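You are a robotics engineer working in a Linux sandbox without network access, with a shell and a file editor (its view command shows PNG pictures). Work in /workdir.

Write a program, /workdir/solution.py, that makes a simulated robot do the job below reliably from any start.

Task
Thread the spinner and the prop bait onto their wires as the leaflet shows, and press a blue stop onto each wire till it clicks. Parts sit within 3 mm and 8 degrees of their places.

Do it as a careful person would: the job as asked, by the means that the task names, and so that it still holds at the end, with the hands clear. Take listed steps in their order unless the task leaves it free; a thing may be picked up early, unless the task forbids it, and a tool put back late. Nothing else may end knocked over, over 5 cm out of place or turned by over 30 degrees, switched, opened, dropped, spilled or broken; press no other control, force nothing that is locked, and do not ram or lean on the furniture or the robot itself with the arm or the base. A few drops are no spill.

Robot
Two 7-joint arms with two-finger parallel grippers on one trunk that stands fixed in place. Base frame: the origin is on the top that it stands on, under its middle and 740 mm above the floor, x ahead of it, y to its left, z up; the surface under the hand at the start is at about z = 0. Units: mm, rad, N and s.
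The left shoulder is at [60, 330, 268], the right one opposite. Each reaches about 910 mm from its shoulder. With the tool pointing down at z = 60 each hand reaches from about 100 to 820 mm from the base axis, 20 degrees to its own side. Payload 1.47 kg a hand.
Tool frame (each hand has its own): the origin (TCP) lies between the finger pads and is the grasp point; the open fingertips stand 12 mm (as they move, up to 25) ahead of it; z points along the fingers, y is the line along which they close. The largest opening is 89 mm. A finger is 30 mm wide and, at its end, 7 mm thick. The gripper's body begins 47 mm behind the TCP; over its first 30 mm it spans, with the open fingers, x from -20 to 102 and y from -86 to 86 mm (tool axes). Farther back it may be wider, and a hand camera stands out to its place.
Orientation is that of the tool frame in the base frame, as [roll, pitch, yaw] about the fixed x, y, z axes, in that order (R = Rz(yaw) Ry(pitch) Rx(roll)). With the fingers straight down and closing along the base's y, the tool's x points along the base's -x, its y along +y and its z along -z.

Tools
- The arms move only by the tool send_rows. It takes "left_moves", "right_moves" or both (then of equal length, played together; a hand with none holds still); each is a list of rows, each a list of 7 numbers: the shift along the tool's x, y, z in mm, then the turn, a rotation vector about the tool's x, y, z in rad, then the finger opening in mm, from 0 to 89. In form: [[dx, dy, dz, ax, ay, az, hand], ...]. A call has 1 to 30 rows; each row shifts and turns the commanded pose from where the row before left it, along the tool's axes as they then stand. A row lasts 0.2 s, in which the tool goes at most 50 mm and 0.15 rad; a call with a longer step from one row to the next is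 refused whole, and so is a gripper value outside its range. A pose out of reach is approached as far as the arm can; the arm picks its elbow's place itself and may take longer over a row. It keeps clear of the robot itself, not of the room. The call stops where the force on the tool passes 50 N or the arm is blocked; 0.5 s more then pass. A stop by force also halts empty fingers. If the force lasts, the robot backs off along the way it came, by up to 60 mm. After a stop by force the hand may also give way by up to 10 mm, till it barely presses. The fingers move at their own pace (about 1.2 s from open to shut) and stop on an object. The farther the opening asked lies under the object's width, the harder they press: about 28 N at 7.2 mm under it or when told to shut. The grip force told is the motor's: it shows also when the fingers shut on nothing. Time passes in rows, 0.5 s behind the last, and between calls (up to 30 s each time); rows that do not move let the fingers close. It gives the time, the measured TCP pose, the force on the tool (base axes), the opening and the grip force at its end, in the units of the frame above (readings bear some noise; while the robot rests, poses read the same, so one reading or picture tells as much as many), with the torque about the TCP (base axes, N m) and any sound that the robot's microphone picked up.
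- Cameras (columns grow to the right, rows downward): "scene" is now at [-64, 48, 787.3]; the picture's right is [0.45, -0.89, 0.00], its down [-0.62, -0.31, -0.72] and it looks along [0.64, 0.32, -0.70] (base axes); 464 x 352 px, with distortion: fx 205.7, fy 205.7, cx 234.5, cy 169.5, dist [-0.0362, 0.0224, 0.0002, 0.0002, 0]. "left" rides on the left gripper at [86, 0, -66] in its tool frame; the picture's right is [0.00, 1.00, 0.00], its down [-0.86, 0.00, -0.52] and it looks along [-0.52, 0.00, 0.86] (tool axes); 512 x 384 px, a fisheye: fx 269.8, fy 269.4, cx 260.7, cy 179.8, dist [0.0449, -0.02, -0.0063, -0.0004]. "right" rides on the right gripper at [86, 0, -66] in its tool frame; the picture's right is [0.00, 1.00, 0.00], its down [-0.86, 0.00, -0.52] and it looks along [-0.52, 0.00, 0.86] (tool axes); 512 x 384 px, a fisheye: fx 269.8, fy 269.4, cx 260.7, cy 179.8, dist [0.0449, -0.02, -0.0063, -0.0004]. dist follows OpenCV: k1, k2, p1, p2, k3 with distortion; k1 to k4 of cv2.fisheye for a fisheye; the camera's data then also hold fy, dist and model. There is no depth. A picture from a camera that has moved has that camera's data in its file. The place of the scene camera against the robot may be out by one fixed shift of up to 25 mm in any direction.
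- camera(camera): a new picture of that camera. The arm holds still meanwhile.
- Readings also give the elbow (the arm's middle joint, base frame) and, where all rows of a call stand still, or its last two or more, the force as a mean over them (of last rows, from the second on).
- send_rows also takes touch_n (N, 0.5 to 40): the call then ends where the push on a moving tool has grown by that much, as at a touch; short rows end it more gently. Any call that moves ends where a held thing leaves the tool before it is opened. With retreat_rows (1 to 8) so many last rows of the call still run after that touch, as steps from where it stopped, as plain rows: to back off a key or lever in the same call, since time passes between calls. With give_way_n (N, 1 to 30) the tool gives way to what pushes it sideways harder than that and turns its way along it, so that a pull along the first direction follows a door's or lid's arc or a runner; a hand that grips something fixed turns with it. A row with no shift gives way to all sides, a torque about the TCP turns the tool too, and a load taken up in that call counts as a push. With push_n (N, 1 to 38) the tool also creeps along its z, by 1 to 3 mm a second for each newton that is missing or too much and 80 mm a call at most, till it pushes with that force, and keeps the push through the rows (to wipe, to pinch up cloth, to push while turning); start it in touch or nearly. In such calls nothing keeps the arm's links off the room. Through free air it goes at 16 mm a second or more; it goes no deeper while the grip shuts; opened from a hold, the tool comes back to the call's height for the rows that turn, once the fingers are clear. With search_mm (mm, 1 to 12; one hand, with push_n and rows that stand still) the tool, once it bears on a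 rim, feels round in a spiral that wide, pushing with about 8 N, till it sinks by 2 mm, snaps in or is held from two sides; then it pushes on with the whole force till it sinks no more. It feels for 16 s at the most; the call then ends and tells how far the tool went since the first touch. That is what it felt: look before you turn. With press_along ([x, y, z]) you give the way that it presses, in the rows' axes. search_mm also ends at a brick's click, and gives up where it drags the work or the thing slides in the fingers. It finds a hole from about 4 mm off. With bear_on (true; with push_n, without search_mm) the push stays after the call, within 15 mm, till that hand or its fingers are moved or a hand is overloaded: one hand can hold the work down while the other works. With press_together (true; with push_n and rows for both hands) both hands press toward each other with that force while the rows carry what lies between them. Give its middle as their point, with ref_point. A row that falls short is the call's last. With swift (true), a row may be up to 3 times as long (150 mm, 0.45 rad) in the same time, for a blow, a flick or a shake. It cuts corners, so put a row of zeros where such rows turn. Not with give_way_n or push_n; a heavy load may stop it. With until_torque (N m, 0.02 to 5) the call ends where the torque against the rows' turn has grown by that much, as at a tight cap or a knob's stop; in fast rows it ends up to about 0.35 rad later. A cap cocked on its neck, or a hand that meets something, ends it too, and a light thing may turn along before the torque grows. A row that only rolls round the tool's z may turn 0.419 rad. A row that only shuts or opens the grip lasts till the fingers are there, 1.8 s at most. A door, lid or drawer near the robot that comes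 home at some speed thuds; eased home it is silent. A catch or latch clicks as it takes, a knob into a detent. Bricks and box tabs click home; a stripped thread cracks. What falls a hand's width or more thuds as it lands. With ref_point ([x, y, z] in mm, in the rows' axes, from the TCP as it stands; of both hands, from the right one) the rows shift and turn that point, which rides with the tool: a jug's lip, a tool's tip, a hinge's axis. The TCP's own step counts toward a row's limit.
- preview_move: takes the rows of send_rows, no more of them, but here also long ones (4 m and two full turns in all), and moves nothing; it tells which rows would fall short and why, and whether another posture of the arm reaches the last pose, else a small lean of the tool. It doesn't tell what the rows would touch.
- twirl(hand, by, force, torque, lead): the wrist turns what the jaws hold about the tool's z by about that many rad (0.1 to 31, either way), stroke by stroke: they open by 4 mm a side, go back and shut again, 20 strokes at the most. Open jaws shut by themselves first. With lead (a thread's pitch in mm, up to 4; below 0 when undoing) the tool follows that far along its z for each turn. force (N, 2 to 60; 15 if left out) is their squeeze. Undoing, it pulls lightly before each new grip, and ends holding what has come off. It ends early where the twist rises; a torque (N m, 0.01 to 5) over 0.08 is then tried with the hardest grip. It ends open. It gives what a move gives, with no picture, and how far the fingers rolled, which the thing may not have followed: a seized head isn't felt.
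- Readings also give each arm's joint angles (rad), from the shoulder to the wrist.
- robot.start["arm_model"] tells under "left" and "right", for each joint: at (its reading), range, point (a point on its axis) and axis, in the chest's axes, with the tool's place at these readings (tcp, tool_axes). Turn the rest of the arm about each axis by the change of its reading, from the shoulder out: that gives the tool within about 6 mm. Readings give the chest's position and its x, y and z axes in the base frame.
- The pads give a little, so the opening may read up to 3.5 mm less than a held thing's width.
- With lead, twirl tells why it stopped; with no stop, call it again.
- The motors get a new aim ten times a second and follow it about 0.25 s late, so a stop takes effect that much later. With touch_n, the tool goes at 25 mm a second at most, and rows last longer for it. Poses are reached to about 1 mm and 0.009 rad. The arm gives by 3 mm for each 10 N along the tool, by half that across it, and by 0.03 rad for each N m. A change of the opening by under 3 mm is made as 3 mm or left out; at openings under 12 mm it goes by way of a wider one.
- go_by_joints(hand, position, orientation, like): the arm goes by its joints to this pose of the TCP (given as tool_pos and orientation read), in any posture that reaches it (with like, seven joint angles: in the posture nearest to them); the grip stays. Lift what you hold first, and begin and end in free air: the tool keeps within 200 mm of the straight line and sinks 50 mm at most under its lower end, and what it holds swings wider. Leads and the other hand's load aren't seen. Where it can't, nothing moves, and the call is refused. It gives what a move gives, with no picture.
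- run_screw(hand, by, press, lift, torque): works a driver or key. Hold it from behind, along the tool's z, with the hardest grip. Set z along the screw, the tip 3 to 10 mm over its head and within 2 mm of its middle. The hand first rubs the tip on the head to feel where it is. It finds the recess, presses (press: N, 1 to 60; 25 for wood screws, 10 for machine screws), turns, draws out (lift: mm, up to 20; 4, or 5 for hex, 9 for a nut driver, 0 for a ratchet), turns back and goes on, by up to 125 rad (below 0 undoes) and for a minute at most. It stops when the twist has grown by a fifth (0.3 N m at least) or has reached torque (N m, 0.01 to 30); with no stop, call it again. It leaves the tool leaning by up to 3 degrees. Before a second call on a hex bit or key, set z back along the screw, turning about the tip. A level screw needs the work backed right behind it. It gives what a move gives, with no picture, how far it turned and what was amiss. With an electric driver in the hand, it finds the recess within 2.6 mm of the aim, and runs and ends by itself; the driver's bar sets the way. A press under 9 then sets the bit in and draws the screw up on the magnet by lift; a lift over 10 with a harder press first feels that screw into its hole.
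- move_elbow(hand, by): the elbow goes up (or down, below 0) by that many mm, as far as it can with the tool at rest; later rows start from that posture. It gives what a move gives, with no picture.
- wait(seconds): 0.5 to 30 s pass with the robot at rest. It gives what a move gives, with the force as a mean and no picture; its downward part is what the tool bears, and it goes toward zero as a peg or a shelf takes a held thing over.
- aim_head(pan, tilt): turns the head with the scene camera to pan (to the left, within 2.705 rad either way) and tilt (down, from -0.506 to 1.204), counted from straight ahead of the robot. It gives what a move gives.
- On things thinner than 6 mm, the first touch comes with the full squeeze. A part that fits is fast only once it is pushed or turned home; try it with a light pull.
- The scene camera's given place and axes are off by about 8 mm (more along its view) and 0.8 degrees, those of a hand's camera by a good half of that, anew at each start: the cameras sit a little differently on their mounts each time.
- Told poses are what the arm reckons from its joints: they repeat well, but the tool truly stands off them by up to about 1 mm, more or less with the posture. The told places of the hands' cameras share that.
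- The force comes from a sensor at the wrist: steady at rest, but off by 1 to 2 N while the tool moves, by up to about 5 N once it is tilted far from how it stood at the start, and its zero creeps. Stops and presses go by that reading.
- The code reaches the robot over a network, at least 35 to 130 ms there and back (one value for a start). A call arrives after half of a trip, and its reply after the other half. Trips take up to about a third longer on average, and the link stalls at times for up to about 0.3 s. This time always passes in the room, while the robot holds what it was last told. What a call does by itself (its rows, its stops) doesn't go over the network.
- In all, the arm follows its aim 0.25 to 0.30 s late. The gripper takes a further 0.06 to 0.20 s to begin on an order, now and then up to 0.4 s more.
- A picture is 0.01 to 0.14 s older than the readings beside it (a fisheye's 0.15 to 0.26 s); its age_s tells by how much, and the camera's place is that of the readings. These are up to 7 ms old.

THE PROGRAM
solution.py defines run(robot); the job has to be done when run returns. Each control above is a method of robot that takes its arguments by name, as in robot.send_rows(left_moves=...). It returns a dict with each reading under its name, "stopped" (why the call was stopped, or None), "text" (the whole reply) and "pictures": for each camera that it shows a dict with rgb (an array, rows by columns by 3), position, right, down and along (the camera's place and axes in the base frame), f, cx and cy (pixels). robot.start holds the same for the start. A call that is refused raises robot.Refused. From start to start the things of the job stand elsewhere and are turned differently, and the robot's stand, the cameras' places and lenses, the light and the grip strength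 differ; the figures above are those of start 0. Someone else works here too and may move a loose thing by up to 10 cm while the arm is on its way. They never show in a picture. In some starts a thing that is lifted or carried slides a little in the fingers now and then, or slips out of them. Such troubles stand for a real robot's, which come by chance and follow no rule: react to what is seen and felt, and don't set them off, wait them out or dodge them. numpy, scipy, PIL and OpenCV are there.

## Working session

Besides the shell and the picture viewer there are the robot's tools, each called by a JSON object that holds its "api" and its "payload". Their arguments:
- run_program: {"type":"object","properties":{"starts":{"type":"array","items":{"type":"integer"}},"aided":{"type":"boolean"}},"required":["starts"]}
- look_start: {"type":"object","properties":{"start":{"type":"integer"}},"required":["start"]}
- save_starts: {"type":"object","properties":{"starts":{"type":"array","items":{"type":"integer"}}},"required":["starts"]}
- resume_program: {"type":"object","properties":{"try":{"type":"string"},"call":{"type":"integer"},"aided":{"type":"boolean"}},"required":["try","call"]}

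Start 0 reads:
time: 0.0
left_tool_pos: [334.5, 493.6, 260.1]
left_orientation: [3.14, 0.0, 3.142]
left_force: [0.0, 0.0, 0.0]
left_moment: [0.0, 0.0, 0.0]
left_opening: 88.7
left_grip_force: 0.1
left_joint angles: [-0.962, -0.579, 0.349, 2.44, 0.197, 1.257, 2.414]
left_elbow: [7.0, 222.2, 540.1]
right_tool_pos: [385.7, 67.7, 325.6]
right_orientation: [3.142, 0.0, -3.141]
right_force: [0.0, 0.0, 0.0]
right_moment: [0.0, 0.0, 0.0]
right_opening: 88.7
right_grip_force: 0.1
right_joint angles: [0.794, 0.122, 0.099, 1.614, -0.012, 1.405, -2.248]
right_elbow: [118.0, -264.0, 551.9]
chest position: [0.1, -0.1, 267.8]
chest axes: [[1.0, -0.0002, 0.0], [0.0002, 1.0, 0.0], [0.0, 0.0, 1.0]]
head pan, tilt: [0.464, 0.773]
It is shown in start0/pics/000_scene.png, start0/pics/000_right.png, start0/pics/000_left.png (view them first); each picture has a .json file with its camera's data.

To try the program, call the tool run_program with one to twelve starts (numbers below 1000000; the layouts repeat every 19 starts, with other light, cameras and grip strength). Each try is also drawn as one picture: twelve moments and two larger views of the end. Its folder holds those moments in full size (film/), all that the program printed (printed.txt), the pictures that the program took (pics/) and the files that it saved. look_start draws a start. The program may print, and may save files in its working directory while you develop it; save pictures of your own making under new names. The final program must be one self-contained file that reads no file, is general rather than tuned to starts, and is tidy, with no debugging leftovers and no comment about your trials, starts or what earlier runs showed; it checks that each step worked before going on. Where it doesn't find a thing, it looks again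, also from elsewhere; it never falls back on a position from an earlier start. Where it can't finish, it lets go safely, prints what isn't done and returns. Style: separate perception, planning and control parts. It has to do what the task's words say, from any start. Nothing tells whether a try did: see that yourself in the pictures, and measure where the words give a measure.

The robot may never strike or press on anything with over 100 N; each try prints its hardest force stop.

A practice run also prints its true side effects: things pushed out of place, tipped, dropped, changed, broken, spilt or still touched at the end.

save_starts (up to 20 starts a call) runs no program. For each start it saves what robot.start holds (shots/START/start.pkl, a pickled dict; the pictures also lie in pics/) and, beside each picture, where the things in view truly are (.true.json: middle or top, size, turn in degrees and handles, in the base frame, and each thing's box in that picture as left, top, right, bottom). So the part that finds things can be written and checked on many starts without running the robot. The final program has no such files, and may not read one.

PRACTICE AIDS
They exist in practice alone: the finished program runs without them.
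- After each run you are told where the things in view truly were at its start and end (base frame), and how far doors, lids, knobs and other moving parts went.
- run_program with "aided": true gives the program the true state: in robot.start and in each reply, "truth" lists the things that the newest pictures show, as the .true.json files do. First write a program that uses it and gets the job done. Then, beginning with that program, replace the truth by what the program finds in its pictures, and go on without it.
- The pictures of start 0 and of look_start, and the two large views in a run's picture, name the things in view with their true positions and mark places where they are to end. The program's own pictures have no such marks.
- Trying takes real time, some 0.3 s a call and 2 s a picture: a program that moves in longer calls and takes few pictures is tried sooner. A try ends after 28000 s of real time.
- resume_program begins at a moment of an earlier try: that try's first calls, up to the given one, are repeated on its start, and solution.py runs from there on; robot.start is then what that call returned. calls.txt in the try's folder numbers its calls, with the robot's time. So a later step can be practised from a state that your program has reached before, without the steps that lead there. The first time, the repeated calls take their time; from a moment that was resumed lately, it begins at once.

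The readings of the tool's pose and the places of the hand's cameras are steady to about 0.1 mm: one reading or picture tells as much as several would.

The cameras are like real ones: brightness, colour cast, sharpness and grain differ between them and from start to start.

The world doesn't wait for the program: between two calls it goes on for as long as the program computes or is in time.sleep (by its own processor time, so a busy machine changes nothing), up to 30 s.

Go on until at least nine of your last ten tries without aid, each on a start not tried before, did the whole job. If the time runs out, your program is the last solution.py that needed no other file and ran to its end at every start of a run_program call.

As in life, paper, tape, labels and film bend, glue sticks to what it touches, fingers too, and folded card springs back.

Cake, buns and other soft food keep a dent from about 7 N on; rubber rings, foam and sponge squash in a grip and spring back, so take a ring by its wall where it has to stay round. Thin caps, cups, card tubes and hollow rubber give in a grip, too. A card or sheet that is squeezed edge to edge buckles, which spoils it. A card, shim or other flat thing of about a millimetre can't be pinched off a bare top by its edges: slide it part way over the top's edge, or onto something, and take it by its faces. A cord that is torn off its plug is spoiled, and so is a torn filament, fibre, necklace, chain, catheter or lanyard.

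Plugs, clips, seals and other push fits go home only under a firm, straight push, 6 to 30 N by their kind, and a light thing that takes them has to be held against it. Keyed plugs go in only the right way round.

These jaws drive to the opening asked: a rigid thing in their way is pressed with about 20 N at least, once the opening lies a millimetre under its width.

```bash
cd /workdir; ls -laR . | head -50; cat start0/pics/*.json; nproc; free -g
```

```text
.:
total 16
drwxr-xr-x  4 agent agent 4096 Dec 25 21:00 .
drwxr-xr-x 22 root  root  4096 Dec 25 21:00 ..
drwxr-xr-x  2 agent agent 4096 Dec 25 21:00 pics
drwxr-xr-x  3 agent agent 4096 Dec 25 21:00 start0

./pics:
total 8
drwxr-xr-x 2 agent agent 4096 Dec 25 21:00 .
drwxr-xr-x 4 agent agent 4096 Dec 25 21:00 ..

./start0:
total 12
drwxr-xr-x 3 agent agent 4096 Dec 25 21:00 .
drwxr-xr-x 4 agent agent 4096 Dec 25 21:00 ..
drwxr-xr-x 2 agent agent 4096 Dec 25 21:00 pics

./start0/pics:
total 792
drwxr-xr-x 2 agent agent   4096 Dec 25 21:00 .
drwxr-xr-x 3 agent agent   4096 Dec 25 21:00 ..
-rw-r--r-- 1 agent agent    268 Jan  1  1970 000_left.json
-rw-r--r-- 1 agent agent 273513 Jan  1  1970 000_left.png
-rw-r--r-- 1 agent agent    269 Jan  1  1970 000_right.json
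-rw-r--r-- 1 agent agent 318970 Jan  1  1970 000_right.png
-rw-r--r-- 1 agent agent    271 Jan  1  1970 000_scene.json
-rw-r--r-- 1 agent agent 193177 Jan  1  1970 000_scene.png
{"position": [247.8, 494.1, 327.1], "right": [-0.0001, 1.0, 0.0004], "down": [0.8558, -0.0001, 0.5174], "along": [0.5174, 0.0004, -0.8558], "f": 269.8, "cx": 260.7, "cy": 179.8, "fy": 269.4, "dist": [0.0449, -0.02, -0.0063, -0.0004], "model": "fisheye", "age_s": 0.22}{"position": [299.8, 68.1, 392.5], "right": [-0.0001, 1.0, -0.0006], "down": [0.8557, 0.0004, 0.5174], "along": [0.5174, -0.0005, -0.8557], "f": 269.8, "cx": 260.7, "cy": 179.8, "fy": 269.4, "dist": [0.0449, -0.02, -0.0063, -0.0004], "model": "fisheye", "age_s": 0.176}{"position": [-64.0, 48.0, 787.3], "right": [0.4471, -0.8945, 0.0], "down": [-0.6243, -0.3121, -0.7161], "along": [0.6406, 0.3202, -0.698], "f": 205.7, "cx": 234.5, "cy": 169.5, "fy": 205.7, "dist": [-0.0362, 0.0224, 0.0002, 0.0002, 0], "model": "radial", "age_s": 0.023}2
               total        used        free      shared  buff/cache   available
Mem:               3           0           3           0           0           3
Swap:              0           0           0
```

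View /workdir/start0/pics/000_scene.png

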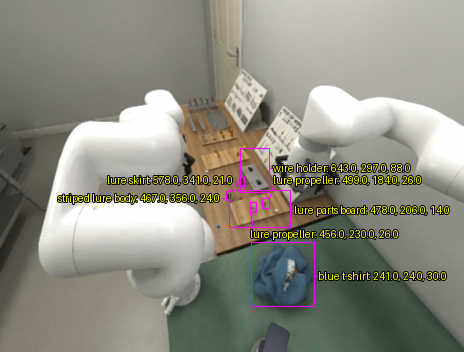

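View /workdir/start0/pics/000_right.png

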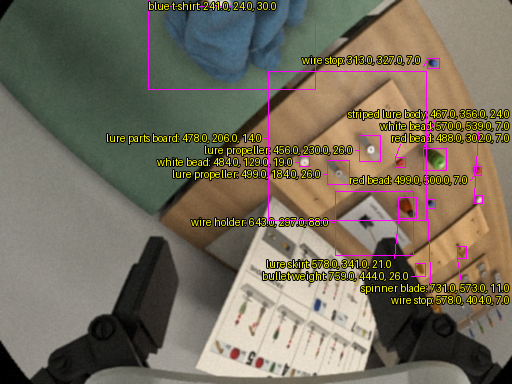

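View /workdir/start0/pics/000_left.png

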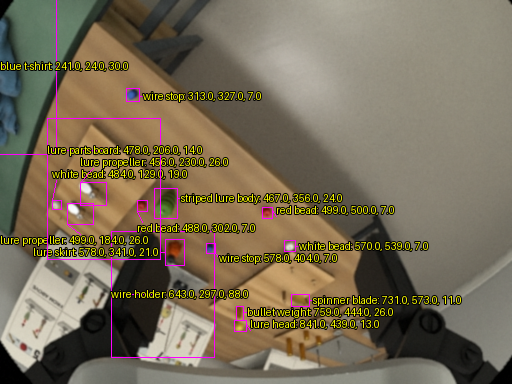

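{"api": "save_starts", "payload": {"starts": [0,1,2,3,4,5,6,7,8,9,10,11,12,13,14,15,16,17,18]}}

```text
shots/0: start.pkl, pics/000_scene.true.json, pics/000_right.true.json, pics/000_left.true.json
shots/1: start.pkl, pics/000_scene.true.json, pics/000_right.true.json, pics/000_left.true.json
shots/2: start.pkl, pics/000_scene.true.json, pics/000_right.true.json, pics/000_left.true.json
shots/3: start.pkl, pics/000_scene.true.json, pics/000_right.true.json, pics/000_left.true.json
shots/4: start.pkl, pics/000_scene.true.json, pics/000_right.true.json, pics/000_left.true.json
shots/5: start.pkl, pics/000_scene.true.json, pics/000_right.true.json, pics/000_left.true.json
shots/6: start.pkl, pics/000_scene.true.json, pics/000_right.true.json, pics/000_left.true.json
shots/7: start.pkl, pics/000_scene.true.json, pics/000_right.true.json, pics/000_left.true.json
shots/8: start.pkl, pics/000_scene.true.json, pics/000_right.true.json, pics/000_left.true.json
shots/9: start.pkl, pics/000_scene.true.json, pics/000_right.true.json, pics/000_left.true.json
shots/10: start.pkl, pics/000_scene.true.json, pics/000_right.true.json, pics/000_left.true.json
shots/11: start.pkl, pics/000_scene.true.json, pics/000_right.true.json, pics/000_left.true.json
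shots/12: start.pkl, pics/000_scene.true.json, pics/000_right.true.json, pics/000_left.true.json
shots/13: start.pkl, pics/000_scene.true.json, pics/000_right.true.json, pics/000_left.true.json
shots/14: start.pkl, pics/000_scene.true.json, pics/000_right.true.json, pics/000_left.true.json
shots/15: start.pkl, pics/000_scene.true.json, pics/000_right.true.json, pics/000_left.true.json
shots/16: start.pkl, pics/000_scene.true.json, pics/000_right.true.json, pics/000_left.true.json
shots/17: start.pkl, pics/000_scene.true.json, pics/000_right.true.json, pics/000_left.true.json
shots/18: start.pkl, pics/000_scene.true.json, pics/000_right.true.json, pics/000_left.true.json
```

{"api": "look_start", "payload": {"start": 1}}

```text
time: 0.0
left_tool_pos: [320.0, 495.6, 281.2]
left_orientation: [-3.14, 0.0, -3.142]
left_force: [0.0, 0.0, 0.0]
left_moment: [0.0, 0.0, 0.0]
left_opening: 88.8
left_grip_force: 0.0
left_joint angles: [-1.005, -0.63, 0.34, 2.412, 0.204, 1.337, 2.368]
left_elbow: [4.0, 209.0, 534.0]
right_tool_pos: [388.9, 45.1, 303.3]
right_orientation: [-3.141, 0.0, 3.142]
right_force: [0.0, 0.0, 0.0]
right_moment: [0.0, 0.0, 0.0]
right_opening: 88.8
right_grip_force: 0.1
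right_joint angles: [0.749, 0.066, 0.106, 1.745, -0.007, 1.328, -2.285]
right_elbow: [109.0, -276.9, 557.0]
chest position: [0.1, 0.0, 268.1]
chest axes: [[1.0, -0.0002, 0.0], [0.0002, 1.0, 0.0], [0.0, 0.0, 1.0]]
head pan, tilt: [0.784, 0.749]
pictures: runs/002_start1/pics/000_scene.png, runs/002_start1/pics/000_right.png, runs/002_start1/pics/000_left.png
```

```bash
cd /workdir; ls -R shots/0 runs; for f in shots/0/pics/*.true.json; do echo $f; python3 -c "
import json,sys
d=json.load(open('$f'))
print(type(d))
for x in (d if isinstance(d,list) else d.items()): print(x)
"; done; python3 -c "
import pickle
d=pickle.load(open('shots/0/start.pkl','rb'))
for k,v in d.items():
    if k=='pictures':
        for c,p in v.items(): print(c,{a:(b if a!='rgb' else b.shape) for a,b in p.items()})
    else: print(k,repr(v))
"; python3 -V; pip list 2>/dev/null
```

```text
runs:
002_start1

runs/002_start1:
pics

runs/002_start1/pics:
000_left.json
000_left.png
000_right.json
000_right.png
000_scene.json
000_scene.png

shots/0:
pics
start.pkl

shots/0/pics:
000_left.json
000_left.png
000_left.true.json
000_right.json
000_right.png
000_right.true.json
000_scene.json
000_scene.png
000_scene.true.json
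shots/0/pics/000_left.true.json
<class 'dict'>
('time_s', 0.0)
('things', [{'name': 'wire holder', 'centre': [643.0, 297.0, 88.0], 'size': [180.0, 80.0, 176.0], 'yaw': -134.0, 'tilt': 0, 'foot_top_z': [0.0, 176.0], 'box': [111, 231, 214, 357]}, {'name': 'lure skirt', 'centre': [578.0, 341.0, 21.0], 'size': [26.0, 23.0, 42.0], 'yaw': -118.0, 'tilt': 0, 'foot_top_z': [0.0, 42.0], 'box': [165, 239, 184, 265]}, {'name': 'bullet weight', 'centre': [759.0, 444.0, 26.0], 'size': [16.0, 14.0, 27.0], 'yaw': -159.0, 'tilt': 0, 'foot_top_z': [12.0, 39.0], 'box': [236, 306, 243, 320]}, {'name': 'red bead', 'centre': [488.0, 302.0, 7.0], 'size': [15.0, 13.0, 14.0], 'yaw': -147.0, 'tilt': 0, 'foot_top_z': [0.0, 14.0], 'box': [137, 200, 147, 211]}, {'name': 'spinner blade', 'centre': [731.0, 573.0, 11.0], 'size': [40.0, 25.0, 30.0], 'yaw': -137.0, 'tilt': 39, 'foot_top_z': [-13.0, 36.0], 'box': [291, 294, 309, 306]}, {'name': 'white bead', 'centre': [484.0, 129.0, 19.0], 'size': [15.0, 13.0, 14.0], 'yaw': -80.0, 'tilt': 0, 'foot_top_z': [12.0, 26.0], 'box': [52, 200, 61, 209]}, {'name': 'lure propeller', 'centre': [456.0, 230.0, 26.0], 'size': [54.0, 12.0, 12.0], 'yaw': -137.0, 'tilt': 0, 'foot_top_z': [20.0, 32.0], 'box': [80, 182, 106, 205]}, {'name': 'white bead', 'centre': [570.0, 539.0, 7.0], 'size': [15.0, 13.0, 14.0], 'yaw': -122.0, 'tilt': 0, 'foot_top_z': [0.0, 14.0], 'box': [284, 240, 295, 251]}, {'name': 'striped lure body', 'centre': [467.0, 356.0, 24.0], 'size': [26.0, 26.0, 48.0], 'yaw': -154.0, 'tilt': 0, 'foot_top_z': [0.0, 48.0], 'box': [154, 188, 177, 218]}, {'name': 'red bead', 'centre': [499.0, 500.0, 7.0], 'size': [15.0, 13.0, 14.0], 'yaw': 39.0, 'tilt': 0, 'foot_top_z': [0.0, 14.0], 'box': [262, 207, 272, 218]}, {'name': 'lure head', 'centre': [841.0, 439.0, 13.0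], 'size': [25.0, 25.0, 25.0], 'yaw': 175.0, 'tilt': 0, 'foot_top_z': [0.0, 25.0], 'box': [234, 320, 246, 331]}, {'name': 'lure propeller', 'centre': [499.0, 184.0, 26.0], 'size': [54.0, 12.0, 12.0], 'yaw': -137.0, 'tilt': 0, 'foot_top_z': [20.0, 32.0], 'box': [67, 203, 93, 224]}, {'name': 'wire stop', 'centre': [578.0, 404.0, 7.0], 'size': [12.0, 12.0, 14.0], 'yaw': -1.0, 'tilt': 0, 'foot_top_z': [0.0, 14.0], 'box': [206, 243, 215, 253]}, {'name': 'wire stop', 'centre': [313.0, 327.0, 7.0], 'size': [12.0, 12.0, 14.0], 'yaw': 168.0, 'tilt': 0, 'foot_top_z': [0.0, 14.0], 'box': [126, 88, 139, 101]}, {'name': 'blue t-shirt', 'centre': [241.0, 24.0, 30.0], 'corners': [[152.0, 106.0, 13.0], [189.0, -58.0, 2.0], [338.0, -29.0, 7.0], [352.0, 76.0, 10.0]], 'top_z': 99.0, 'own_corners': [[345.0, 79.0, 3.0], [204.0, 67.0, 2.0], [205.0, 47.0, 14.0], [321.0, -2.0, 1.0]], 'lies_open': 0.19, 'neck': [176.0, -1.0, 5.0], 'box': [-48, -20, 56, 154]}, {'name': 'lure parts board', 'centre': [478.0, 206.0, 14.0], 'size': [125.0, 250.0, 28.0], 'yaw': -137.0, 'tilt': 0, 'foot_top_z': [0.0, 28.0], 'box': [47, 118, 160, 259]}])
shots/0/pics/000_right.true.json
<class 'dict'>
('time_s', 0.0)
('things', [{'name': 'wire holder', 'centre': [643.0, 297.0, 88.0], 'size': [180.0, 80.0, 176.0], 'yaw': -134.0, 'tilt': 0, 'foot_top_z': [0.0, 176.0], 'box': [335, 191, 413, 255]}, {'name': 'lure skirt', 'centre': [578.0, 341.0, 21.0], 'size': [26.0, 23.0, 42.0], 'yaw': -118.0, 'tilt': 0, 'foot_top_z': [0.0, 42.0], 'box': [398, 197, 416, 218]}, {'name': 'bullet weight', 'centre': [759.0, 444.0, 26.0], 'size': [16.0, 14.0, 27.0], 'yaw': -159.0, 'tilt': 0, 'foot_top_z': [12.0, 39.0], 'box': [415, 263, 425, 276]}, {'name': 'red bead', 'centre': [488.0, 302.0, 7.0], 'size': [15.0, 13.0, 14.0], 'yaw': -147.0, 'tilt':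 0, 'foot_top_z': [0.0, 14.0], 'box': [395, 157, 405, 167]}, {'name': 'spinner blade', 'centre': [731.0, 573.0, 11.0], 'size': [40.0, 25.0, 30.0], 'yaw': -137.0, 'tilt': 39, 'foot_top_z': [-13.0, 36.0], 'box': [457, 246, 466, 258]}, {'name': 'white bead', 'centre': [484.0, 129.0, 19.0], 'size': [15.0, 13.0, 14.0], 'yaw': -80.0, 'tilt': 0, 'foot_top_z': [12.0, 26.0], 'box': [299, 156, 309, 166]}, {'name': 'lure propeller', 'centre': [456.0, 230.0, 26.0], 'size': [54.0, 12.0, 12.0], 'yaw': -137.0, 'tilt': 0, 'foot_top_z': [20.0, 32.0], 'box': [359, 135, 380, 161]}, {'name': 'white bead', 'centre': [570.0, 539.0, 7.0], 'size': [15.0, 13.0, 14.0], 'yaw': -122.0, 'tilt': 0, 'foot_top_z': [0.0, 14.0], 'box': [474, 195, 482, 203]}, {'name': 'striped lure body', 'centre': [467.0, 356.0, 24.0], 'size': [26.0, 26.0, 48.0], 'yaw': -154.0, 'tilt': 0, 'foot_top_z': [0.0, 48.0], 'box': [423, 148, 446, 170]}, {'name': 'red bead', 'centre': [499.0, 500.0, 7.0], 'size': [15.0, 13.0, 14.0], 'yaw': 39.0, 'tilt': 0, 'foot_top_z': [0.0, 14.0], 'box': [474, 166, 481, 175]}, {'name': 'lure head', 'centre': [841.0, 439.0, 13.0], 'size': [25.0, 25.0, 25.0], 'yaw': 175.0, 'tilt': 0, 'foot_top_z': [0.0, 25.0]}, {'name': 'lure propeller', 'centre': [499.0, 184.0, 26.0], 'size': [54.0, 12.0, 12.0], 'yaw': -137.0, 'tilt': 0, 'foot_top_z': [20.0, 32.0], 'box': [327, 160, 349, 184]}, {'name': 'wire stop', 'centre': [578.0, 404.0, 7.0], 'size': [12.0, 12.0, 14.0], 'yaw': -1.0, 'tilt': 0, 'foot_top_z': [0.0, 14.0], 'box': [427, 199, 435, 208]}, {'name': 'wire stop', 'centre': [313.0, 327.0, 7.0], 'size': [12.0, 12.0, 14.0], 'yaw': 168.0, 'tilt': 0, 'foot_top_z': [0.0, 14.0], 'box': [427, 58, 439, 68]}, {'name': 'blue t-shirt', 'centre': [241.0, 24.0, 30.0], 'corners': [[152.0, 106.0, 13.0], [189.0, -58.0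, 2.0], [338.0, -29.0, 7.0], [352.0, 76.0, 10.0]], 'top_z': 99.0, 'own_corners': [[345.0, 79.0, 3.0], [204.0, 67.0, 2.0], [205.0, 47.0, 14.0], [321.0, -2.0, 1.0]], 'lies_open': 0.19, 'neck': [176.0, -1.0, 5.0], 'box': [148, -82, 315, 89]}, {'name': 'lure parts board', 'centre': [478.0, 206.0, 14.0], 'size': [125.0, 250.0, 28.0], 'yaw': -137.0, 'tilt': 0, 'foot_top_z': [0.0, 28.0], 'box': [268, 71, 426, 220]}])
shots/0/pics/000_scene.true.json
<class 'dict'>
('time_s', 0.0)
('things', [{'name': 'wire holder', 'centre': [643.0, 297.0, 88.0], 'size': [180.0, 80.0, 176.0], 'yaw': -134.0, 'tilt': 0, 'foot_top_z': [0.0, 176.0], 'box': [240, 148, 269, 192]}, {'name': 'lure skirt', 'centre': [578.0, 341.0, 21.0], 'size': [26.0, 23.0, 42.0], 'yaw': -118.0, 'tilt': 0, 'foot_top_z': [0.0, 42.0], 'box': [239, 177, 244, 186]}, {'name': 'bullet weight', 'centre': [759.0, 444.0, 26.0], 'size': [16.0, 14.0, 27.0], 'yaw': -159.0, 'tilt': 0, 'foot_top_z': [12.0, 39.0]}, {'name': 'red bead', 'centre': [488.0, 302.0, 7.0], 'size': [15.0, 13.0, 14.0], 'yaw': -147.0, 'tilt': 0, 'foot_top_z': [0.0, 14.0]}, {'name': 'spinner blade', 'centre': [731.0, 573.0, 11.0], 'size': [40.0, 25.0, 30.0], 'yaw': -137.0, 'tilt': 39, 'foot_top_z': [-13.0, 36.0]}, {'name': 'white bead', 'centre': [484.0, 129.0, 19.0], 'size': [15.0, 13.0, 14.0], 'yaw': -80.0, 'tilt': 0, 'foot_top_z': [12.0, 26.0]}, {'name': 'lure propeller', 'centre': [456.0, 230.0, 26.0], 'size': [54.0, 12.0, 12.0], 'yaw': -137.0, 'tilt': 0, 'foot_top_z': [20.0, 32.0], 'box': [250, 202, 256, 212]}, {'name': 'white bead', 'centre': [570.0, 539.0, 7.0], 'size': [15.0, 13.0, 14.0], 'yaw': -122.0, 'tilt': 0, 'foot_top_z': [0.0, 14.0]}, {'name': 'striped lure body', 'centre': [467.0, 356.0, 24.0], 'size': [26.0, 26.0, 48.0], 'yaw': -154.0, 'tilt':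 0, 'foot_top_z': [0.0, 48.0], 'box': [226, 191, 231, 200]}, {'name': 'red bead', 'centre': [499.0, 500.0, 7.0], 'size': [15.0, 13.0, 14.0], 'yaw': 39.0, 'tilt': 0, 'foot_top_z': [0.0, 14.0]}, {'name': 'lure head', 'centre': [841.0, 439.0, 13.0], 'size': [25.0, 25.0, 25.0], 'yaw': 175.0, 'tilt': 0, 'foot_top_z': [0.0, 25.0]}, {'name': 'lure propeller', 'centre': [499.0, 184.0, 26.0], 'size': [54.0, 12.0, 12.0], 'yaw': -137.0, 'tilt': 0, 'foot_top_z': [20.0, 32.0], 'box': [262, 198, 269, 208]}, {'name': 'wire stop', 'centre': [578.0, 404.0, 7.0], 'size': [12.0, 12.0, 14.0], 'yaw': -1.0, 'tilt': 0, 'foot_top_z': [0.0, 14.0]}, {'name': 'wire stop', 'centre': [313.0, 327.0, 7.0], 'size': [12.0, 12.0, 14.0], 'yaw': 168.0, 'tilt': 0, 'foot_top_z': [0.0, 14.0]}, {'name': 'blue t-shirt', 'centre': [241.0, 24.0, 30.0], 'corners': [[152.0, 106.0, 13.0], [189.0, -58.0, 2.0], [338.0, -29.0, 7.0], [352.0, 76.0, 10.0]], 'top_z': 99.0, 'own_corners': [[345.0, 79.0, 3.0], [204.0, 67.0, 2.0], [205.0, 47.0, 14.0], [321.0, -2.0, 1.0]], 'lies_open': 0.19, 'neck': [176.0, -1.0, 5.0], 'box': [251, 242, 314, 306]}, {'name': 'lure parts board', 'centre': [478.0, 206.0, 14.0], 'size': [125.0, 250.0, 28.0], 'yaw': -137.0, 'tilt': 0, 'foot_top_z': [0.0, 28.0], 'box': [229, 190, 290, 227]}])
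stopped None
text 'time: 0.0\nleft_tool_pos: [334.5, 493.6, 260.1]\nleft_orientation: [3.14, 0.0, 3.142]\nleft_force: [0.0, 0.0, 0.0]\nleft_moment: [0.0, 0.0, 0.0]\nleft_opening: 88.7\nleft_grip_force: 0.1\nleft_joint angles: [-0.962, -0.579, 0.349, 2.44, 0.197, 1.257, 2.414]\nleft_elbow: [7.0, 222.2, 540.1]\nright_tool_pos: [385.7, 67.7, 325.6]\nright_orientation: [3.142, 0.0, -3.141]\nright_force: [0.0, 0.0, 0.0]\nright_moment: [0.0, 0.0, 0.0]\nright_opening: 88.7\nright_grip_force: 0.1\nright_joint angles: [0.794, 0.122, 0.099, 1.614, -0.012, 1.405, -2.248]\nright_elbow: [118.0, -264.0, 551.9]\nchest position: [0.1, -0.1, 267.8]\nchest axes: [[1.0, -0.0002, 0.0], [0.0002, 1.0, 0.0], [0.0, 0.0, 1.0]]\nhead pan, tilt: [0.464, 0.773]'
time 0.0
left_tool_pos [334.5, 493.6, 260.1]
left_orientation [3.14, 0.0, 3.142]
left_force [0.0, 0.0, 0.0]
left_moment [0.0, 0.0, 0.0]
left_opening 88.7
left_grip_force 0.1
left_joint angles [-0.962, -0.579, 0.349, 2.44, 0.197, 1.257, 2.414]
left_elbow [7.0, 222.2, 540.1]
right_tool_pos [385.7, 67.7, 325.6]
right_orientation [3.142, 0.0, -3.141]
right_force [0.0, 0.0, 0.0]
right_moment [0.0, 0.0, 0.0]
right_opening 88.7
right_grip_force 0.1
right_joint angles [0.794, 0.122, 0.099, 1.614, -0.012, 1.405, -2.248]
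right_elbow [118.0, -264.0, 551.9]
chest position [0.1, -0.1, 267.8]
chest axes [[1.0, -0.0002, 0.0], [0.0002, 1.0, 0.0], [0.0, 0.0, 1.0]]
head pan, tilt [0.464, 0.773]
scene {'position': array([-64. ,  48. , 787.3]), 'right': array([ 0.4471, -0.8945,  0.    ]), 'down': array([-0.6243, -0.3121, -0.7161]), 'along': array([ 0.6406,  0.3202, -0.698 ]), 'f': 205.7, 'cx': 234.5, 'cy': 169.5, 'fy': 205.7, 'dist': array([-0.0362,  0.0224,  0.0002,  0.0002,  0.    ]), 'model': 'radial', 'age_s': 0.023, 'rgb': (352, 464, 3)}
right {'position': array([299.8,  68.1, 392.5]), 'right': array([-1.e-04,  1.e+00, -6.e-04]), 'down': array([8.557e-01, 4.000e-04, 5.174e-01]), 'along': array([ 5.174e-01, -5.000e-04, -8.557e-01]), 'f': 269.8, 'cx': 260.7, 'cy': 179.8, 'fy': 269.4, 'dist': array([ 0.0449, -0.02  , -0.0063, -0.0004]), 'model': 'fisheye', 'age_s': 0.176, 'rgb': (384, 512, 3)}
left {'position': array([247.8, 494.1, 327.1]), 'right': array([-1.e-04,  1.e+00,  4.e-04]), 'down': array([ 8.558e-01, -1.000e-04,  5.174e-01]), 'along': array([ 5.174e-01,  4.000e-04, -8.558e-01]), 'f': 269.8, 'cx': 260.7, 'cy': 179.8, 'fy': 269.4, 'dist': array([ 0.0449, -0.02  , -0.0063, -0.0004]), 'model': 'fisheye', 'age_s': 0.22, 'rgb': (384, 512, 3)}
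arm_model {'left': {'at': [-0.96203, -0.57945, 0.34959, 2.44084, 0.19775, 1.25716, 2.41396], 'range': [[-3.05433, 3.05433], [-2.02458, 2.05949], [-3.05433, 3.05433], [-0.05236, 3.15905], [-3.05433, 3.05433], [-1.65806, 3.10669], [-3.05433, 3.05433]], 'point': [[60.0, 330.0, 0.0], [60.0, 330.0, 0.0], [-31.7, 198.4, 245.2], [6.6, 222.0, 272.2], [277.6, 442.9, 239.1], [277.6, 442.9, 239.1], [334.3, 493.5, 142.1]], 'axis': [[0.0, 0.0, -1.0], [-0.8203, 0.5719, 0.0], [0.3131, 0.4491, -0.8368], [-0.6068, 0.7725, 0.1875], [-0.7105, -0.6328, 0.3079], [-0.665, 0.7469, 0.0006], [-0.0001, -0.0009, 1.0]], 'slides': [False, False, False, False, False, False, False], 'tcp': [334.3, 493.6, -7.7], 'tool_axes': [[-1.0, 0.0001, -0.0001], [0.0001, 1.0, 0.0009], [0.0001, 0.0009, -1.0]]}, 'right': {'at': [0.7936, 0.12217, 0.09896, 1.61478, -0.01222, 1.40499, -2.24746], 'range': [[-3.05433, 3.05433], [-2.02458, 2.05949], [-3.05433, 3.05433], [-0.05236, 3.15905], [-3.05433, 3.05433], [-1.65806, 3.10669], [-3.05433, 3.05433]], 'point': [[60.0, -330.0, 0.0], [60.0, -330.0, 0.0], [85.1, -304.5, 290.8], [117.7, -263.9, 284.5], [338.1, 8.8, 304.4], [338.1, 8.8, 304.4], [385.7, 68.0, 207.4]], 'axis': [[0.0, 0.0, 1.0], [-0.7128, 0.7013, 0.0], [0.0855, 0.0869, 0.9925], [-0.7782, 0.628, 0.0121], [0.6178, 0.7688, -0.1649], [-0.7795, 0.6264, -0.0001], [0.0002, 0.0001, -1.0]], 'slides': [False, False, False, False, False, False, False], 'tcp': [385.7, 68.0, 57.6], 'tool_axes': [[-1.0, 0.0003, -0.0002], [0.0003, 1.0, 0.0001], [0.0002, 0.0001, -1.0]]}}
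Python 3.13.15
```

```bash
cd /workdir; python3 tools_truth.py 10 11 12 13 14 15 16 17 18
```

```text
== start 10 [389.5, 464.8, 348.5] [384.8, 73.5, 333.1] [0.747, 0.784]
   blue t-shirt [241.0, 24.0, 30.0] None None None None {'top_z': 99.0, 'lies_open': 0.19, 'neck': [176.0, -1.0, 5.0]}
   bullet weight [521.0, 414.0, 14.0] [16.0, 14.0, 27.0] -116.0 0 [0.0, 27.0] {}
   lure head [564.0, 452.0, 13.0] [25.0, 25.0, 25.0] -131.0 0 [0.0, 25.0] {}
   lure parts board [443.0, 196.0, 14.0] [125.0, 250.0, 28.0] -133.0 0 [0.0, 28.0] {}
   lure propeller [419.0, 219.0, 26.0] [54.0, 12.0, 12.0] -133.0 0 [20.0, 32.0] {}
   lure propeller [465.0, 175.0, 26.0] [54.0, 12.0, 12.0] -133.0 0 [20.0, 32.0] {}
   lure skirt [805.0, 376.0, 21.0] [26.0, 23.0, 42.0] -56.0 0 [0.0, 42.0] {}
   red bead [426.0, 437.0, 7.0] [15.0, 13.0, 14.0] 173.0 0 [0.0, 14.0] {}
   red bead [465.0, 388.0, 7.0] [15.0, 13.0, 14.0] 157.0 0 [0.0, 14.0] {}
   spinner blade [672.0, 555.0, 18.0] [40.0, 25.0, 30.0] -45.0 23 [-4.0, 41.0] {}
   striped lure body [600.0, 187.0, 24.0] [26.0, 26.0, 48.0] 26.0 0 [0.0, 48.0] {}
   white bead [538.0, 358.0, 7.0] [15.0, 13.0, 14.0] -121.0 0 [0.0, 14.0] {}
   white bead [492.0, 487.0, 7.0] [15.0, 13.0, 14.0] -152.0 0 [0.0, 14.0] {}
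   wire holder [632.0, 328.0, 88.0] [180.0, 80.0, 176.0] -133.0 0 [0.0, 176.0] {}
   wire stop [610.0, 493.0, 7.0] [12.0, 12.0, 14.0] 11.0 0 [0.0, 14.0] {}
   wire stop [447.0, 328.0, 7.0] [12.0, 12.0, 14.0] 166.0 0 [0.0, 14.0] {}
== start 11 [399.0, 448.0, 267.4] [483.8, 77.7, 242.3] [0.419, 0.829]
   blue t-shirt [241.0, 24.0, 30.0] None None None None {'top_z': 99.0, 'lies_open': 0.19, 'neck': [176.0, -1.0, 5.0]}
   bullet weight [695.0, 437.0, 26.0] [16.0, 14.0, 27.0] -31.0 0 [12.0, 39.0] {}
   lure head [480.0, 445.0, 13.0] [25.0, 25.0, 25.0] -64.0 0 [0.0, 25.0] {}
   lure parts board [424.0, 265.0, 14.0] [125.0, 250.0, 28.0] -131.0 0 [0.0, 28.0] {}
   lure propeller [399.0, 287.0, 26.0] [54.0, 12.0, 12.0] -131.0 0 [20.0, 32.0] {}
   lure propeller [447.0, 246.0, 26.0] [54.0, 12.0, 12.0] -131.0 0 [20.0, 32.0] {}
   lure skirt [547.0, 525.0, 21.0] [26.0, 23.0, 42.0] 112.0 0 [0.0, 42.0] {}
   red bead [589.0, 443.0, 7.0] [15.0, 13.0, 14.0] -161.0 0 [0.0, 14.0] {}
   red bead [845.0, 405.0, 7.0] [15.0, 13.0, 14.0] 84.0 0 [0.0, 14.0] {}
   spinner blade [670.0, 517.0, 18.0] [40.0, 25.0, 30.0] -14.0 23 [-4.0, 41.0] {}
   striped lure body [622.0, 195.0, 24.0] [26.0, 26.0, 48.0] 98.0 0 [0.0, 48.0] {}
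   white bead [568.0, 150.0, 7.0] [15.0, 13.0, 14.0] -31.0 0 [0.0, 14.0] {}
   white bead [408.0, 453.0, 7.0] [15.0, 13.0, 14.0] -89.0 0 [0.0, 14.0] {}
   wire holder [569.0, 331.0, 88.0] [180.0, 80.0, 176.0] 122.0 0 [0.0, 176.0] {}
   wire stop [582.0, 614.0, 7.0] [12.0, 12.0, 14.0] -117.0 0 [0.0, 14.0] {}
   wire stop [432.0, 125.0, 7.0] [12.0, 12.0, 14.0] 62.0 0 [0.0, 14.0] {}
== start 12 [385.5, 512.0, 331.6] [462.8, 14.3, 344.4] [0.382, 0.86]
   blue t-shirt [241.0, 24.0, 30.0] None None None None {'top_z': 99.0, 'lies_open': 0.19, 'neck': [176.0, -1.0, 5.0]}
   bullet weight [759.0, 583.0, 14.0] [16.0, 14.0, 27.0] -58.0 0 [0.0, 27.0] {}
   lure head [640.0, 217.0, 13.0] [25.0, 25.0, 25.0] 175.0 0 [0.0, 25.0] {}
   lure parts board [413.0, 245.0, 14.0] [125.0, 250.0, 28.0] -146.0 0 [0.0, 28.0] {}
   lure propeller [395.0, 272.0, 26.0] [54.0, 12.0, 12.0] -146.0 0 [20.0, 32.0] {}
   lure propeller [429.0, 220.0, 26.0] [54.0, 12.0, 12.0] -146.0 0 [20.0, 32.0] {}
   lure skirt [559.0, 503.0, 21.0] [26.0, 23.0, 42.0] 50.0 0 [0.0, 42.0] {}
   red bead [528.0, 428.0, 7.0] [15.0, 13.0, 14.0] 173.0 0 [0.0, 14.0] {}
   red bead [494.0, 543.0, 7.0] [15.0, 13.0, 14.0] -154.0 0 [0.0, 14.0] {}
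   spinner blade [547.0, 354.0, 6.0] [40.0, 25.0, 30.0] 54.0 23 [-16.0, 29.0] {}
   striped lure body [340.0, 319.0, 36.0] [26.0, 26.0, 48.0] 59.0 0 [12.0, 60.0] {}
   white bead [395.0, 169.0, 19.0] [15.0, 13.0, 14.0] -61.0 0 [12.0, 26.0] {}
   white bead [867.0, 425.0, 7.0] [15.0, 13.0, 14.0] 25.0 93 [-4.0, 17.0] {}
   wire holder [619.0, 322.0, 88.0] [180.0, 80.0, 176.0] -135.0 0 [0.0, 176.0] {}
   wire stop [751.0, 383.0, 19.0] [12.0, 12.0, 14.0] -174.0 0 [12.0, 26.0] {}
   wire stop [327.0, 220.0, 6.0] [12.0, 12.0, 14.0] -178.0 90 [-3.0, 14.0] {}
== start 13 [403.2, 498.0, 309.4] [461.2, 38.4, 272.2] [0.456, 0.747]
   blue t-shirt [241.0, 24.0, 30.0] None None None None {'top_z': 99.0, 'lies_open': 0.19, 'neck': [176.0, -1.0, 5.0]}
   bullet weight [629.0, 614.0, 14.0] [16.0, 14.0, 27.0] 135.0 0 [0.0, 27.0] {}
   lure head [837.0, 415.0, 13.0] [25.0, 25.0, 25.0] 47.0 0 [0.0, 25.0] {}
   lure parts board [417.0, 236.0, 14.0] [125.0, 250.0, 28.0] -125.0 0 [0.0, 28.0] {}
   lure propeller [390.0, 254.0, 26.0] [54.0, 12.0, 12.0] -125.0 0 [20.0, 32.0] {}
   lure propeller [441.0, 219.0, 26.0] [54.0, 12.0, 12.0] -125.0 0 [20.0, 32.0] {}
   lure skirt [585.0, 483.0, 21.0] [26.0, 23.0, 42.0] -93.0 0 [0.0, 42.0] {}
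   red bead [515.0, 72.0, 7.0] [15.0, 13.0, 14.0] 33.0 0 [0.0, 14.0] {}
   red bead [438.0, 408.0, 7.0] [15.0, 13.0, 14.0] 64.0 0 [0.0, 14.0] {}
   spinner blade [530.0, 529.0, 6.0] [40.0, 25.0, 30.0] 85.0 23 [-16.0, 29.0] {}
   striped lure body [369.0, 337.0, 36.0] [26.0, 26.0, 48.0] 54.0 0 [12.0, 60.0] {}
   white bead [501.0, 361.0, 7.0] [15.0, 13.0, 14.0] 47.0 0 [0.0, 14.0] {}
   white bead [671.0, 232.0, 7.0] [15.0, 13.0, 14.0] 66.0 0 [0.0, 14.0] {}
   wire holder [618.0, 332.0, 88.0] [180.0, 80.0, 176.0] -146.0 0 [0.0, 176.0] {}
   wire stop [537.0, 373.0, 7.0] [12.0, 12.0, 14.0] 155.0 0 [0.0, 14.0] {}
   wire stop [413.0, 308.0, 19.0] [12.0, 12.0, 14.0] 169.0 0 [12.0, 26.0] {}
== start 14 [341.1, 493.4, 285.4] [389.6, 38.7, 316.0] [0.36, 0.846]
   blue t-shirt [241.0, 24.0, 30.0] None None None None {'top_z': 99.0, 'lies_open': 0.19, 'neck': [176.0, -1.0, 5.0]}
   bullet weight [659.0, 544.0, 26.0] [16.0, 14.0, 27.0] -75.0 0 [12.0, 39.0] {}
   lure head [798.0, 370.0, 13.0] [25.0, 25.0, 25.0] 33.0 0 [0.0, 25.0] {}
   lure parts board [436.0, 208.0, 14.0] [125.0, 250.0, 28.0] -141.0 0 [0.0, 28.0] {}
   lure propeller [415.0, 234.0, 26.0] [54.0, 12.0, 12.0] -141.0 0 [20.0, 32.0] {}
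   lure propeller [455.0, 185.0, 26.0] [54.0, 12.0, 12.0] -141.0 0 [20.0, 32.0] {}
   lure skirt [553.0, 493.0, 21.0] [26.0, 23.0, 42.0] -139.0 0 [0.0, 42.0] {}
   red bead [598.0, 482.0, 7.0] [15.0, 13.0, 14.0] -124.0 0 [0.0, 14.0] {}
   red bead [492.0, 297.0, 7.0] [15.0, 13.0, 14.0] 129.0 0 [0.0, 14.0] {}
   spinner blade [558.0, 402.0, 6.0] [40.0, 25.0, 30.0] -72.0 23 [-16.0, 29.0] {}
   striped lure body [308.0, 303.0, 24.0] [26.0, 26.0, 48.0] 141.0 0 [0.0, 48.0] {}
   white bead [450.0, 48.0, 7.0] [15.0, 13.0, 14.0] 30.0 0 [0.0, 14.0] {}
   white bead [631.0, 208.0, 7.0] [15.0, 13.0, 14.0] -38.0 0 [0.0, 14.0] {}
   wire holder [627.0, 329.0, 88.0] [180.0, 80.0, 176.0] -126.0 0 [0.0, 176.0] {}
   wire stop [767.0, 501.0, 19.0] [12.0, 12.0, 14.0] -114.0 0 [12.0, 26.0] {}
   wire stop [498.0, 370.0, 7.0] [12.0, 12.0, 14.0] 53.0 0 [0.0, 14.0] {}
== start 15 [367.7, 525.3, 335.0] [459.4, 53.8, 243.0] [0.44, 0.81]
   blue t-shirt [241.0, 24.0, 30.0] None None None None {'top_z': 99.0, 'lies_open': 0.19, 'neck': [176.0, -1.0, 5.0]}
   bullet weight [547.0, 394.0, 14.0] [16.0, 14.0, 27.0] -106.0 0 [0.0, 27.0] {}
   lure head [867.0, 448.0, 13.0] [25.0, 25.0, 25.0] -71.0 0 [0.0, 25.0] {}
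   lure parts board [464.0, 225.0, 14.0] [125.0, 250.0, 28.0] -140.0 0 [0.0, 28.0] {}
   lure propeller [443.0, 250.0, 26.0] [54.0, 12.0, 12.0] -140.0 0 [20.0, 32.0] {}
   lure propeller [484.0, 202.0, 26.0] [54.0, 12.0, 12.0] -140.0 0 [20.0, 32.0] {}
   lure skirt [833.0, 400.0, 21.0] [26.0, 23.0, 42.0] -67.0 0 [0.0, 42.0] {}
   red bead [395.0, 147.0, 7.0] [15.0, 13.0, 14.0] 102.0 0 [0.0, 14.0] {}
   red bead [827.0, 555.0, 7.0] [15.0, 13.0, 14.0] 97.0 0 [0.0, 14.0] {}
   spinner blade [521.0, 539.0, 6.0] [40.0, 25.0, 30.0] 78.0 23 [-16.0, 29.0] {}
   striped lure body [537.0, 225.0, 36.0] [26.0, 26.0, 48.0] -42.0 0 [12.0, 60.0] {}
   white bead [564.0, 356.0, 7.0] [15.0, 13.0, 14.0] -99.0 0 [0.0, 14.0] {}
   white bead [661.0, 283.0, 7.0] [15.0, 13.0, 14.0] 11.0 0 [0.0, 14.0] {}
   wire holder [641.0, 393.0, 88.0] [180.0, 80.0, 176.0] 135.0 0 [0.0, 176.0] {}
   wire stop [511.0, 336.0, 7.0] [12.0, 12.0, 14.0] -153.0 0 [0.0, 14.0] {}
   wire stop [456.0, 397.0, 7.0] [12.0, 12.0, 14.0] -22.0 0 [0.0, 14.0] {}
== start 16 [418.3, 485.5, 326.8] [384.2, 75.6, 341.2] [0.543, 0.763]
   blue t-shirt [241.0, 24.0, 30.0] None None None None {'top_z': 99.0, 'lies_open': 0.19, 'neck': [176.0, -1.0, 5.0]}
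   bullet weight [707.0, 619.0, 14.0] [16.0, 14.0, 27.0] 135.0 0 [0.0, 27.0] {}
   lure head [760.0, 582.0, 13.0] [25.0, 25.0, 25.0] -62.0 0 [0.0, 25.0] {}
   lure parts board [426.0, 243.0, 14.0] [125.0, 250.0, 28.0] -144.0 0 [0.0, 28.0] {}
   lure parts board [714.0, 502.0, 21.0] [125.0, 250.0, 42.0] -135.0 0 [0.0, 42.0] {}
   lure propeller [406.0, 270.0, 26.0] [54.0, 12.0, 12.0] -144.0 0 [20.0, 32.0] {}
   lure propeller [443.0, 219.0, 26.0] [54.0, 12.0, 12.0] -144.0 0 [20.0, 32.0] {}
   lure skirt [750.0, 648.0, 21.0] [26.0, 23.0, 42.0] 109.0 0 [0.0, 42.0] {}
   red bead [469.0, 486.0, 7.0] [15.0, 13.0, 14.0] -36.0 0 [0.0, 14.0] {}
   red bead [496.0, 469.0, 7.0] [15.0, 13.0, 14.0] 110.0 0 [0.0, 14.0] {}
   spinner blade [588.0, 615.0, 6.0] [40.0, 25.0, 30.0] 33.0 23 [-16.0, 29.0] {}
   striped lure body [618.0, 192.0, 24.0] [26.0, 26.0, 48.0] -158.0 0 [0.0, 48.0] {}
   white bead [313.0, 201.0, 7.0] [15.0, 13.0, 14.0] -125.0 0 [0.0, 14.0] {}
   wire holder [602.0, 399.0, 88.0] [180.0, 80.0, 176.0] 125.0 0 [0.0, 176.0] {}
   wire stop [346.0, 392.0, 7.0] [12.0, 12.0, 14.0] -45.0 0 [0.0, 14.0] {}
== start 17 [342.3, 376.8, 338.7] [459.5, 55.1, 254.0] [0.391, 0.815]
   blue t-shirt [241.0, 24.0, 30.0] None None None None {'top_z': 99.0, 'lies_open': 0.19, 'neck': [176.0, -1.0, 5.0]}
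   bullet weight [633.0, 562.0, 26.0] [16.0, 14.0, 27.0] 174.0 0 [12.0, 39.0] {}
   lure head [470.0, 462.0, 13.0] [25.0, 25.0, 25.0] -38.0 0 [0.0, 25.0] {}
   lure parts board [435.0, 209.0, 14.0] [125.0, 250.0, 28.0] -141.0 0 [0.0, 28.0] {}
   lure propeller [414.0, 235.0, 26.0] [54.0, 12.0, 12.0] -141.0 0 [20.0, 32.0] {}
   lure propeller [454.0, 186.0, 26.0] [54.0, 12.0, 12.0] -141.0 0 [20.0, 32.0] {}
   lure skirt [819.0, 549.0, 21.0] [26.0, 23.0, 42.0] 35.0 0 [0.0, 42.0] {}
   red bead [431.0, 362.0, 7.0] [15.0, 13.0, 14.0] 87.0 0 [0.0, 14.0] {}
   red bead [736.0, 346.0, 7.0] [15.0, 13.0, 14.0] 36.0 0 [0.0, 14.0] {}
   spinner blade [552.0, 475.0, 6.0] [40.0, 25.0, 30.0] 101.0 23 [-16.0, 29.0] {}
   striped lure body [378.0, 386.0, 24.0] [26.0, 26.0, 48.0] 94.0 0 [0.0, 48.0] {}
   white bead [500.0, 514.0, 7.0] [15.0, 13.0, 14.0] -180.0 0 [0.0, 14.0] {}
   white bead [638.0, 239.0, 7.0] [15.0, 13.0, 14.0] 83.0 0 [0.0, 14.0] {}
   wire holder [612.0, 357.0, 88.0] [180.0, 80.0, 176.0] 44.0 0 [0.0, 176.0] {}
   wire stop [646.0, 298.0, 7.0] [12.0, 12.0, 14.0] -139.0 0 [0.0, 14.0] {}
   wire stop [493.0, 46.0, 7.0] [12.0, 12.0, 14.0] -75.0 0 [0.0, 14.0] {}
== start 18 [374.6, 520.6, 342.0] [492.1, 20.4, 272.2] [0.508, 0.852]
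   bullet weight [410.0, 467.0, 14.0] [16.0, 14.0, 27.0] 126.0 0 [0.0, 27.0] {}
   leaflet [753.0, 158.0, 133.0] [420.0, 193.0, 265.0] -134.0 0 [0.0, 265.0] {}
   lure head [524.0, 404.0, 13.0] [25.0, 25.0, 25.0] -106.0 0 [0.0, 25.0] {}
   lure parts board [459.0, 225.0, 14.0] [125.0, 250.0, 28.0] -130.0 0 [0.0, 28.0] {}
   lure propeller [434.0, 247.0, 26.0] [54.0, 12.0, 12.0] -130.0 0 [20.0, 32.0] {}
   lure propeller [482.0, 206.0, 26.0] [54.0, 12.0, 12.0] -130.0 0 [20.0, 32.0] {}
   lure skirt [887.0, 501.0, 21.0] [26.0, 23.0, 42.0] -23.0 0 [0.0, 42.0] {}
   red bead [426.0, 106.0, 7.0] [15.0, 13.0, 14.0] -67.0 0 [0.0, 14.0] {}
   red bead [762.0, 503.0, 19.0] [15.0, 13.0, 14.0] 163.0 0 [12.0, 26.0] {}
   spinner blade [638.0, 505.0, 11.0] [40.0, 25.0, 30.0] 79.0 39 [-13.0, 36.0] {}
   striped lure body [595.0, 414.0, 24.0] [26.0, 26.0, 48.0] -63.0 0 [0.0, 48.0] {}
   white bead [480.0, 247.0, 19.0] [15.0, 13.0, 14.0] 14.0 0 [12.0, 26.0] {}
   white bead [654.0, 670.0, 7.0] [15.0, 13.0, 14.0] 114.0 0 [0.0, 14.0] {}
   wire holder [642.0, 316.0, 88.0] [180.0, 80.0, 176.0] -135.0 0 [0.0, 176.0] {}
   wire stop [549.0, 530.0, 7.0] [12.0, 12.0, 14.0] -143.0 0 [0.0, 14.0] {}
   wire stop [357.0, 266.0, 19.0] [12.0, 12.0, 14.0] -6.0 0 [12.0, 26.0] {}
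```

```bash
cd /workdir; mkdir -p tmp; cat > mont.py <<'E'
import sys,cv2,numpy as np
# usage: mont.py out scale cols files...
out,sc,cols=sys.argv[1],float(sys.argv[2]),int(sys.argv[3])
ims=[cv2.imread(f) for f in sys.argv[4:]]
ims=[cv2.resize(i,None,fx=sc,fy=sc,interpolation=cv2.INTER_CUBIC) for i in ims]
h=max(i.shape[0] for i in ims);w=max(i.shape[1] for i in ims)
rows=(len(ims)+cols-1)//cols
M=np.zeros((rows*h,cols*w,3),np.uint8)
for k,i in enumerate(ims):
    M[k//cols*h:k//cols*h+i.shape[0],k%cols*w:k%cols*w+i.shape[1]]=i
    cv2.putText(M,sys.argv[4+k].split('/')[-1][:-4],(k%cols*w+3,k//cols*h+14),0,0.45,(0,255,255),1)
cv2.imwrite(out,M)
E
python3 mont.py tmp/a.png 2 2 shots/0/pics/000_{scene,right,left}.png shots/2/pics/000_right.png
```

```text
(no output)
```

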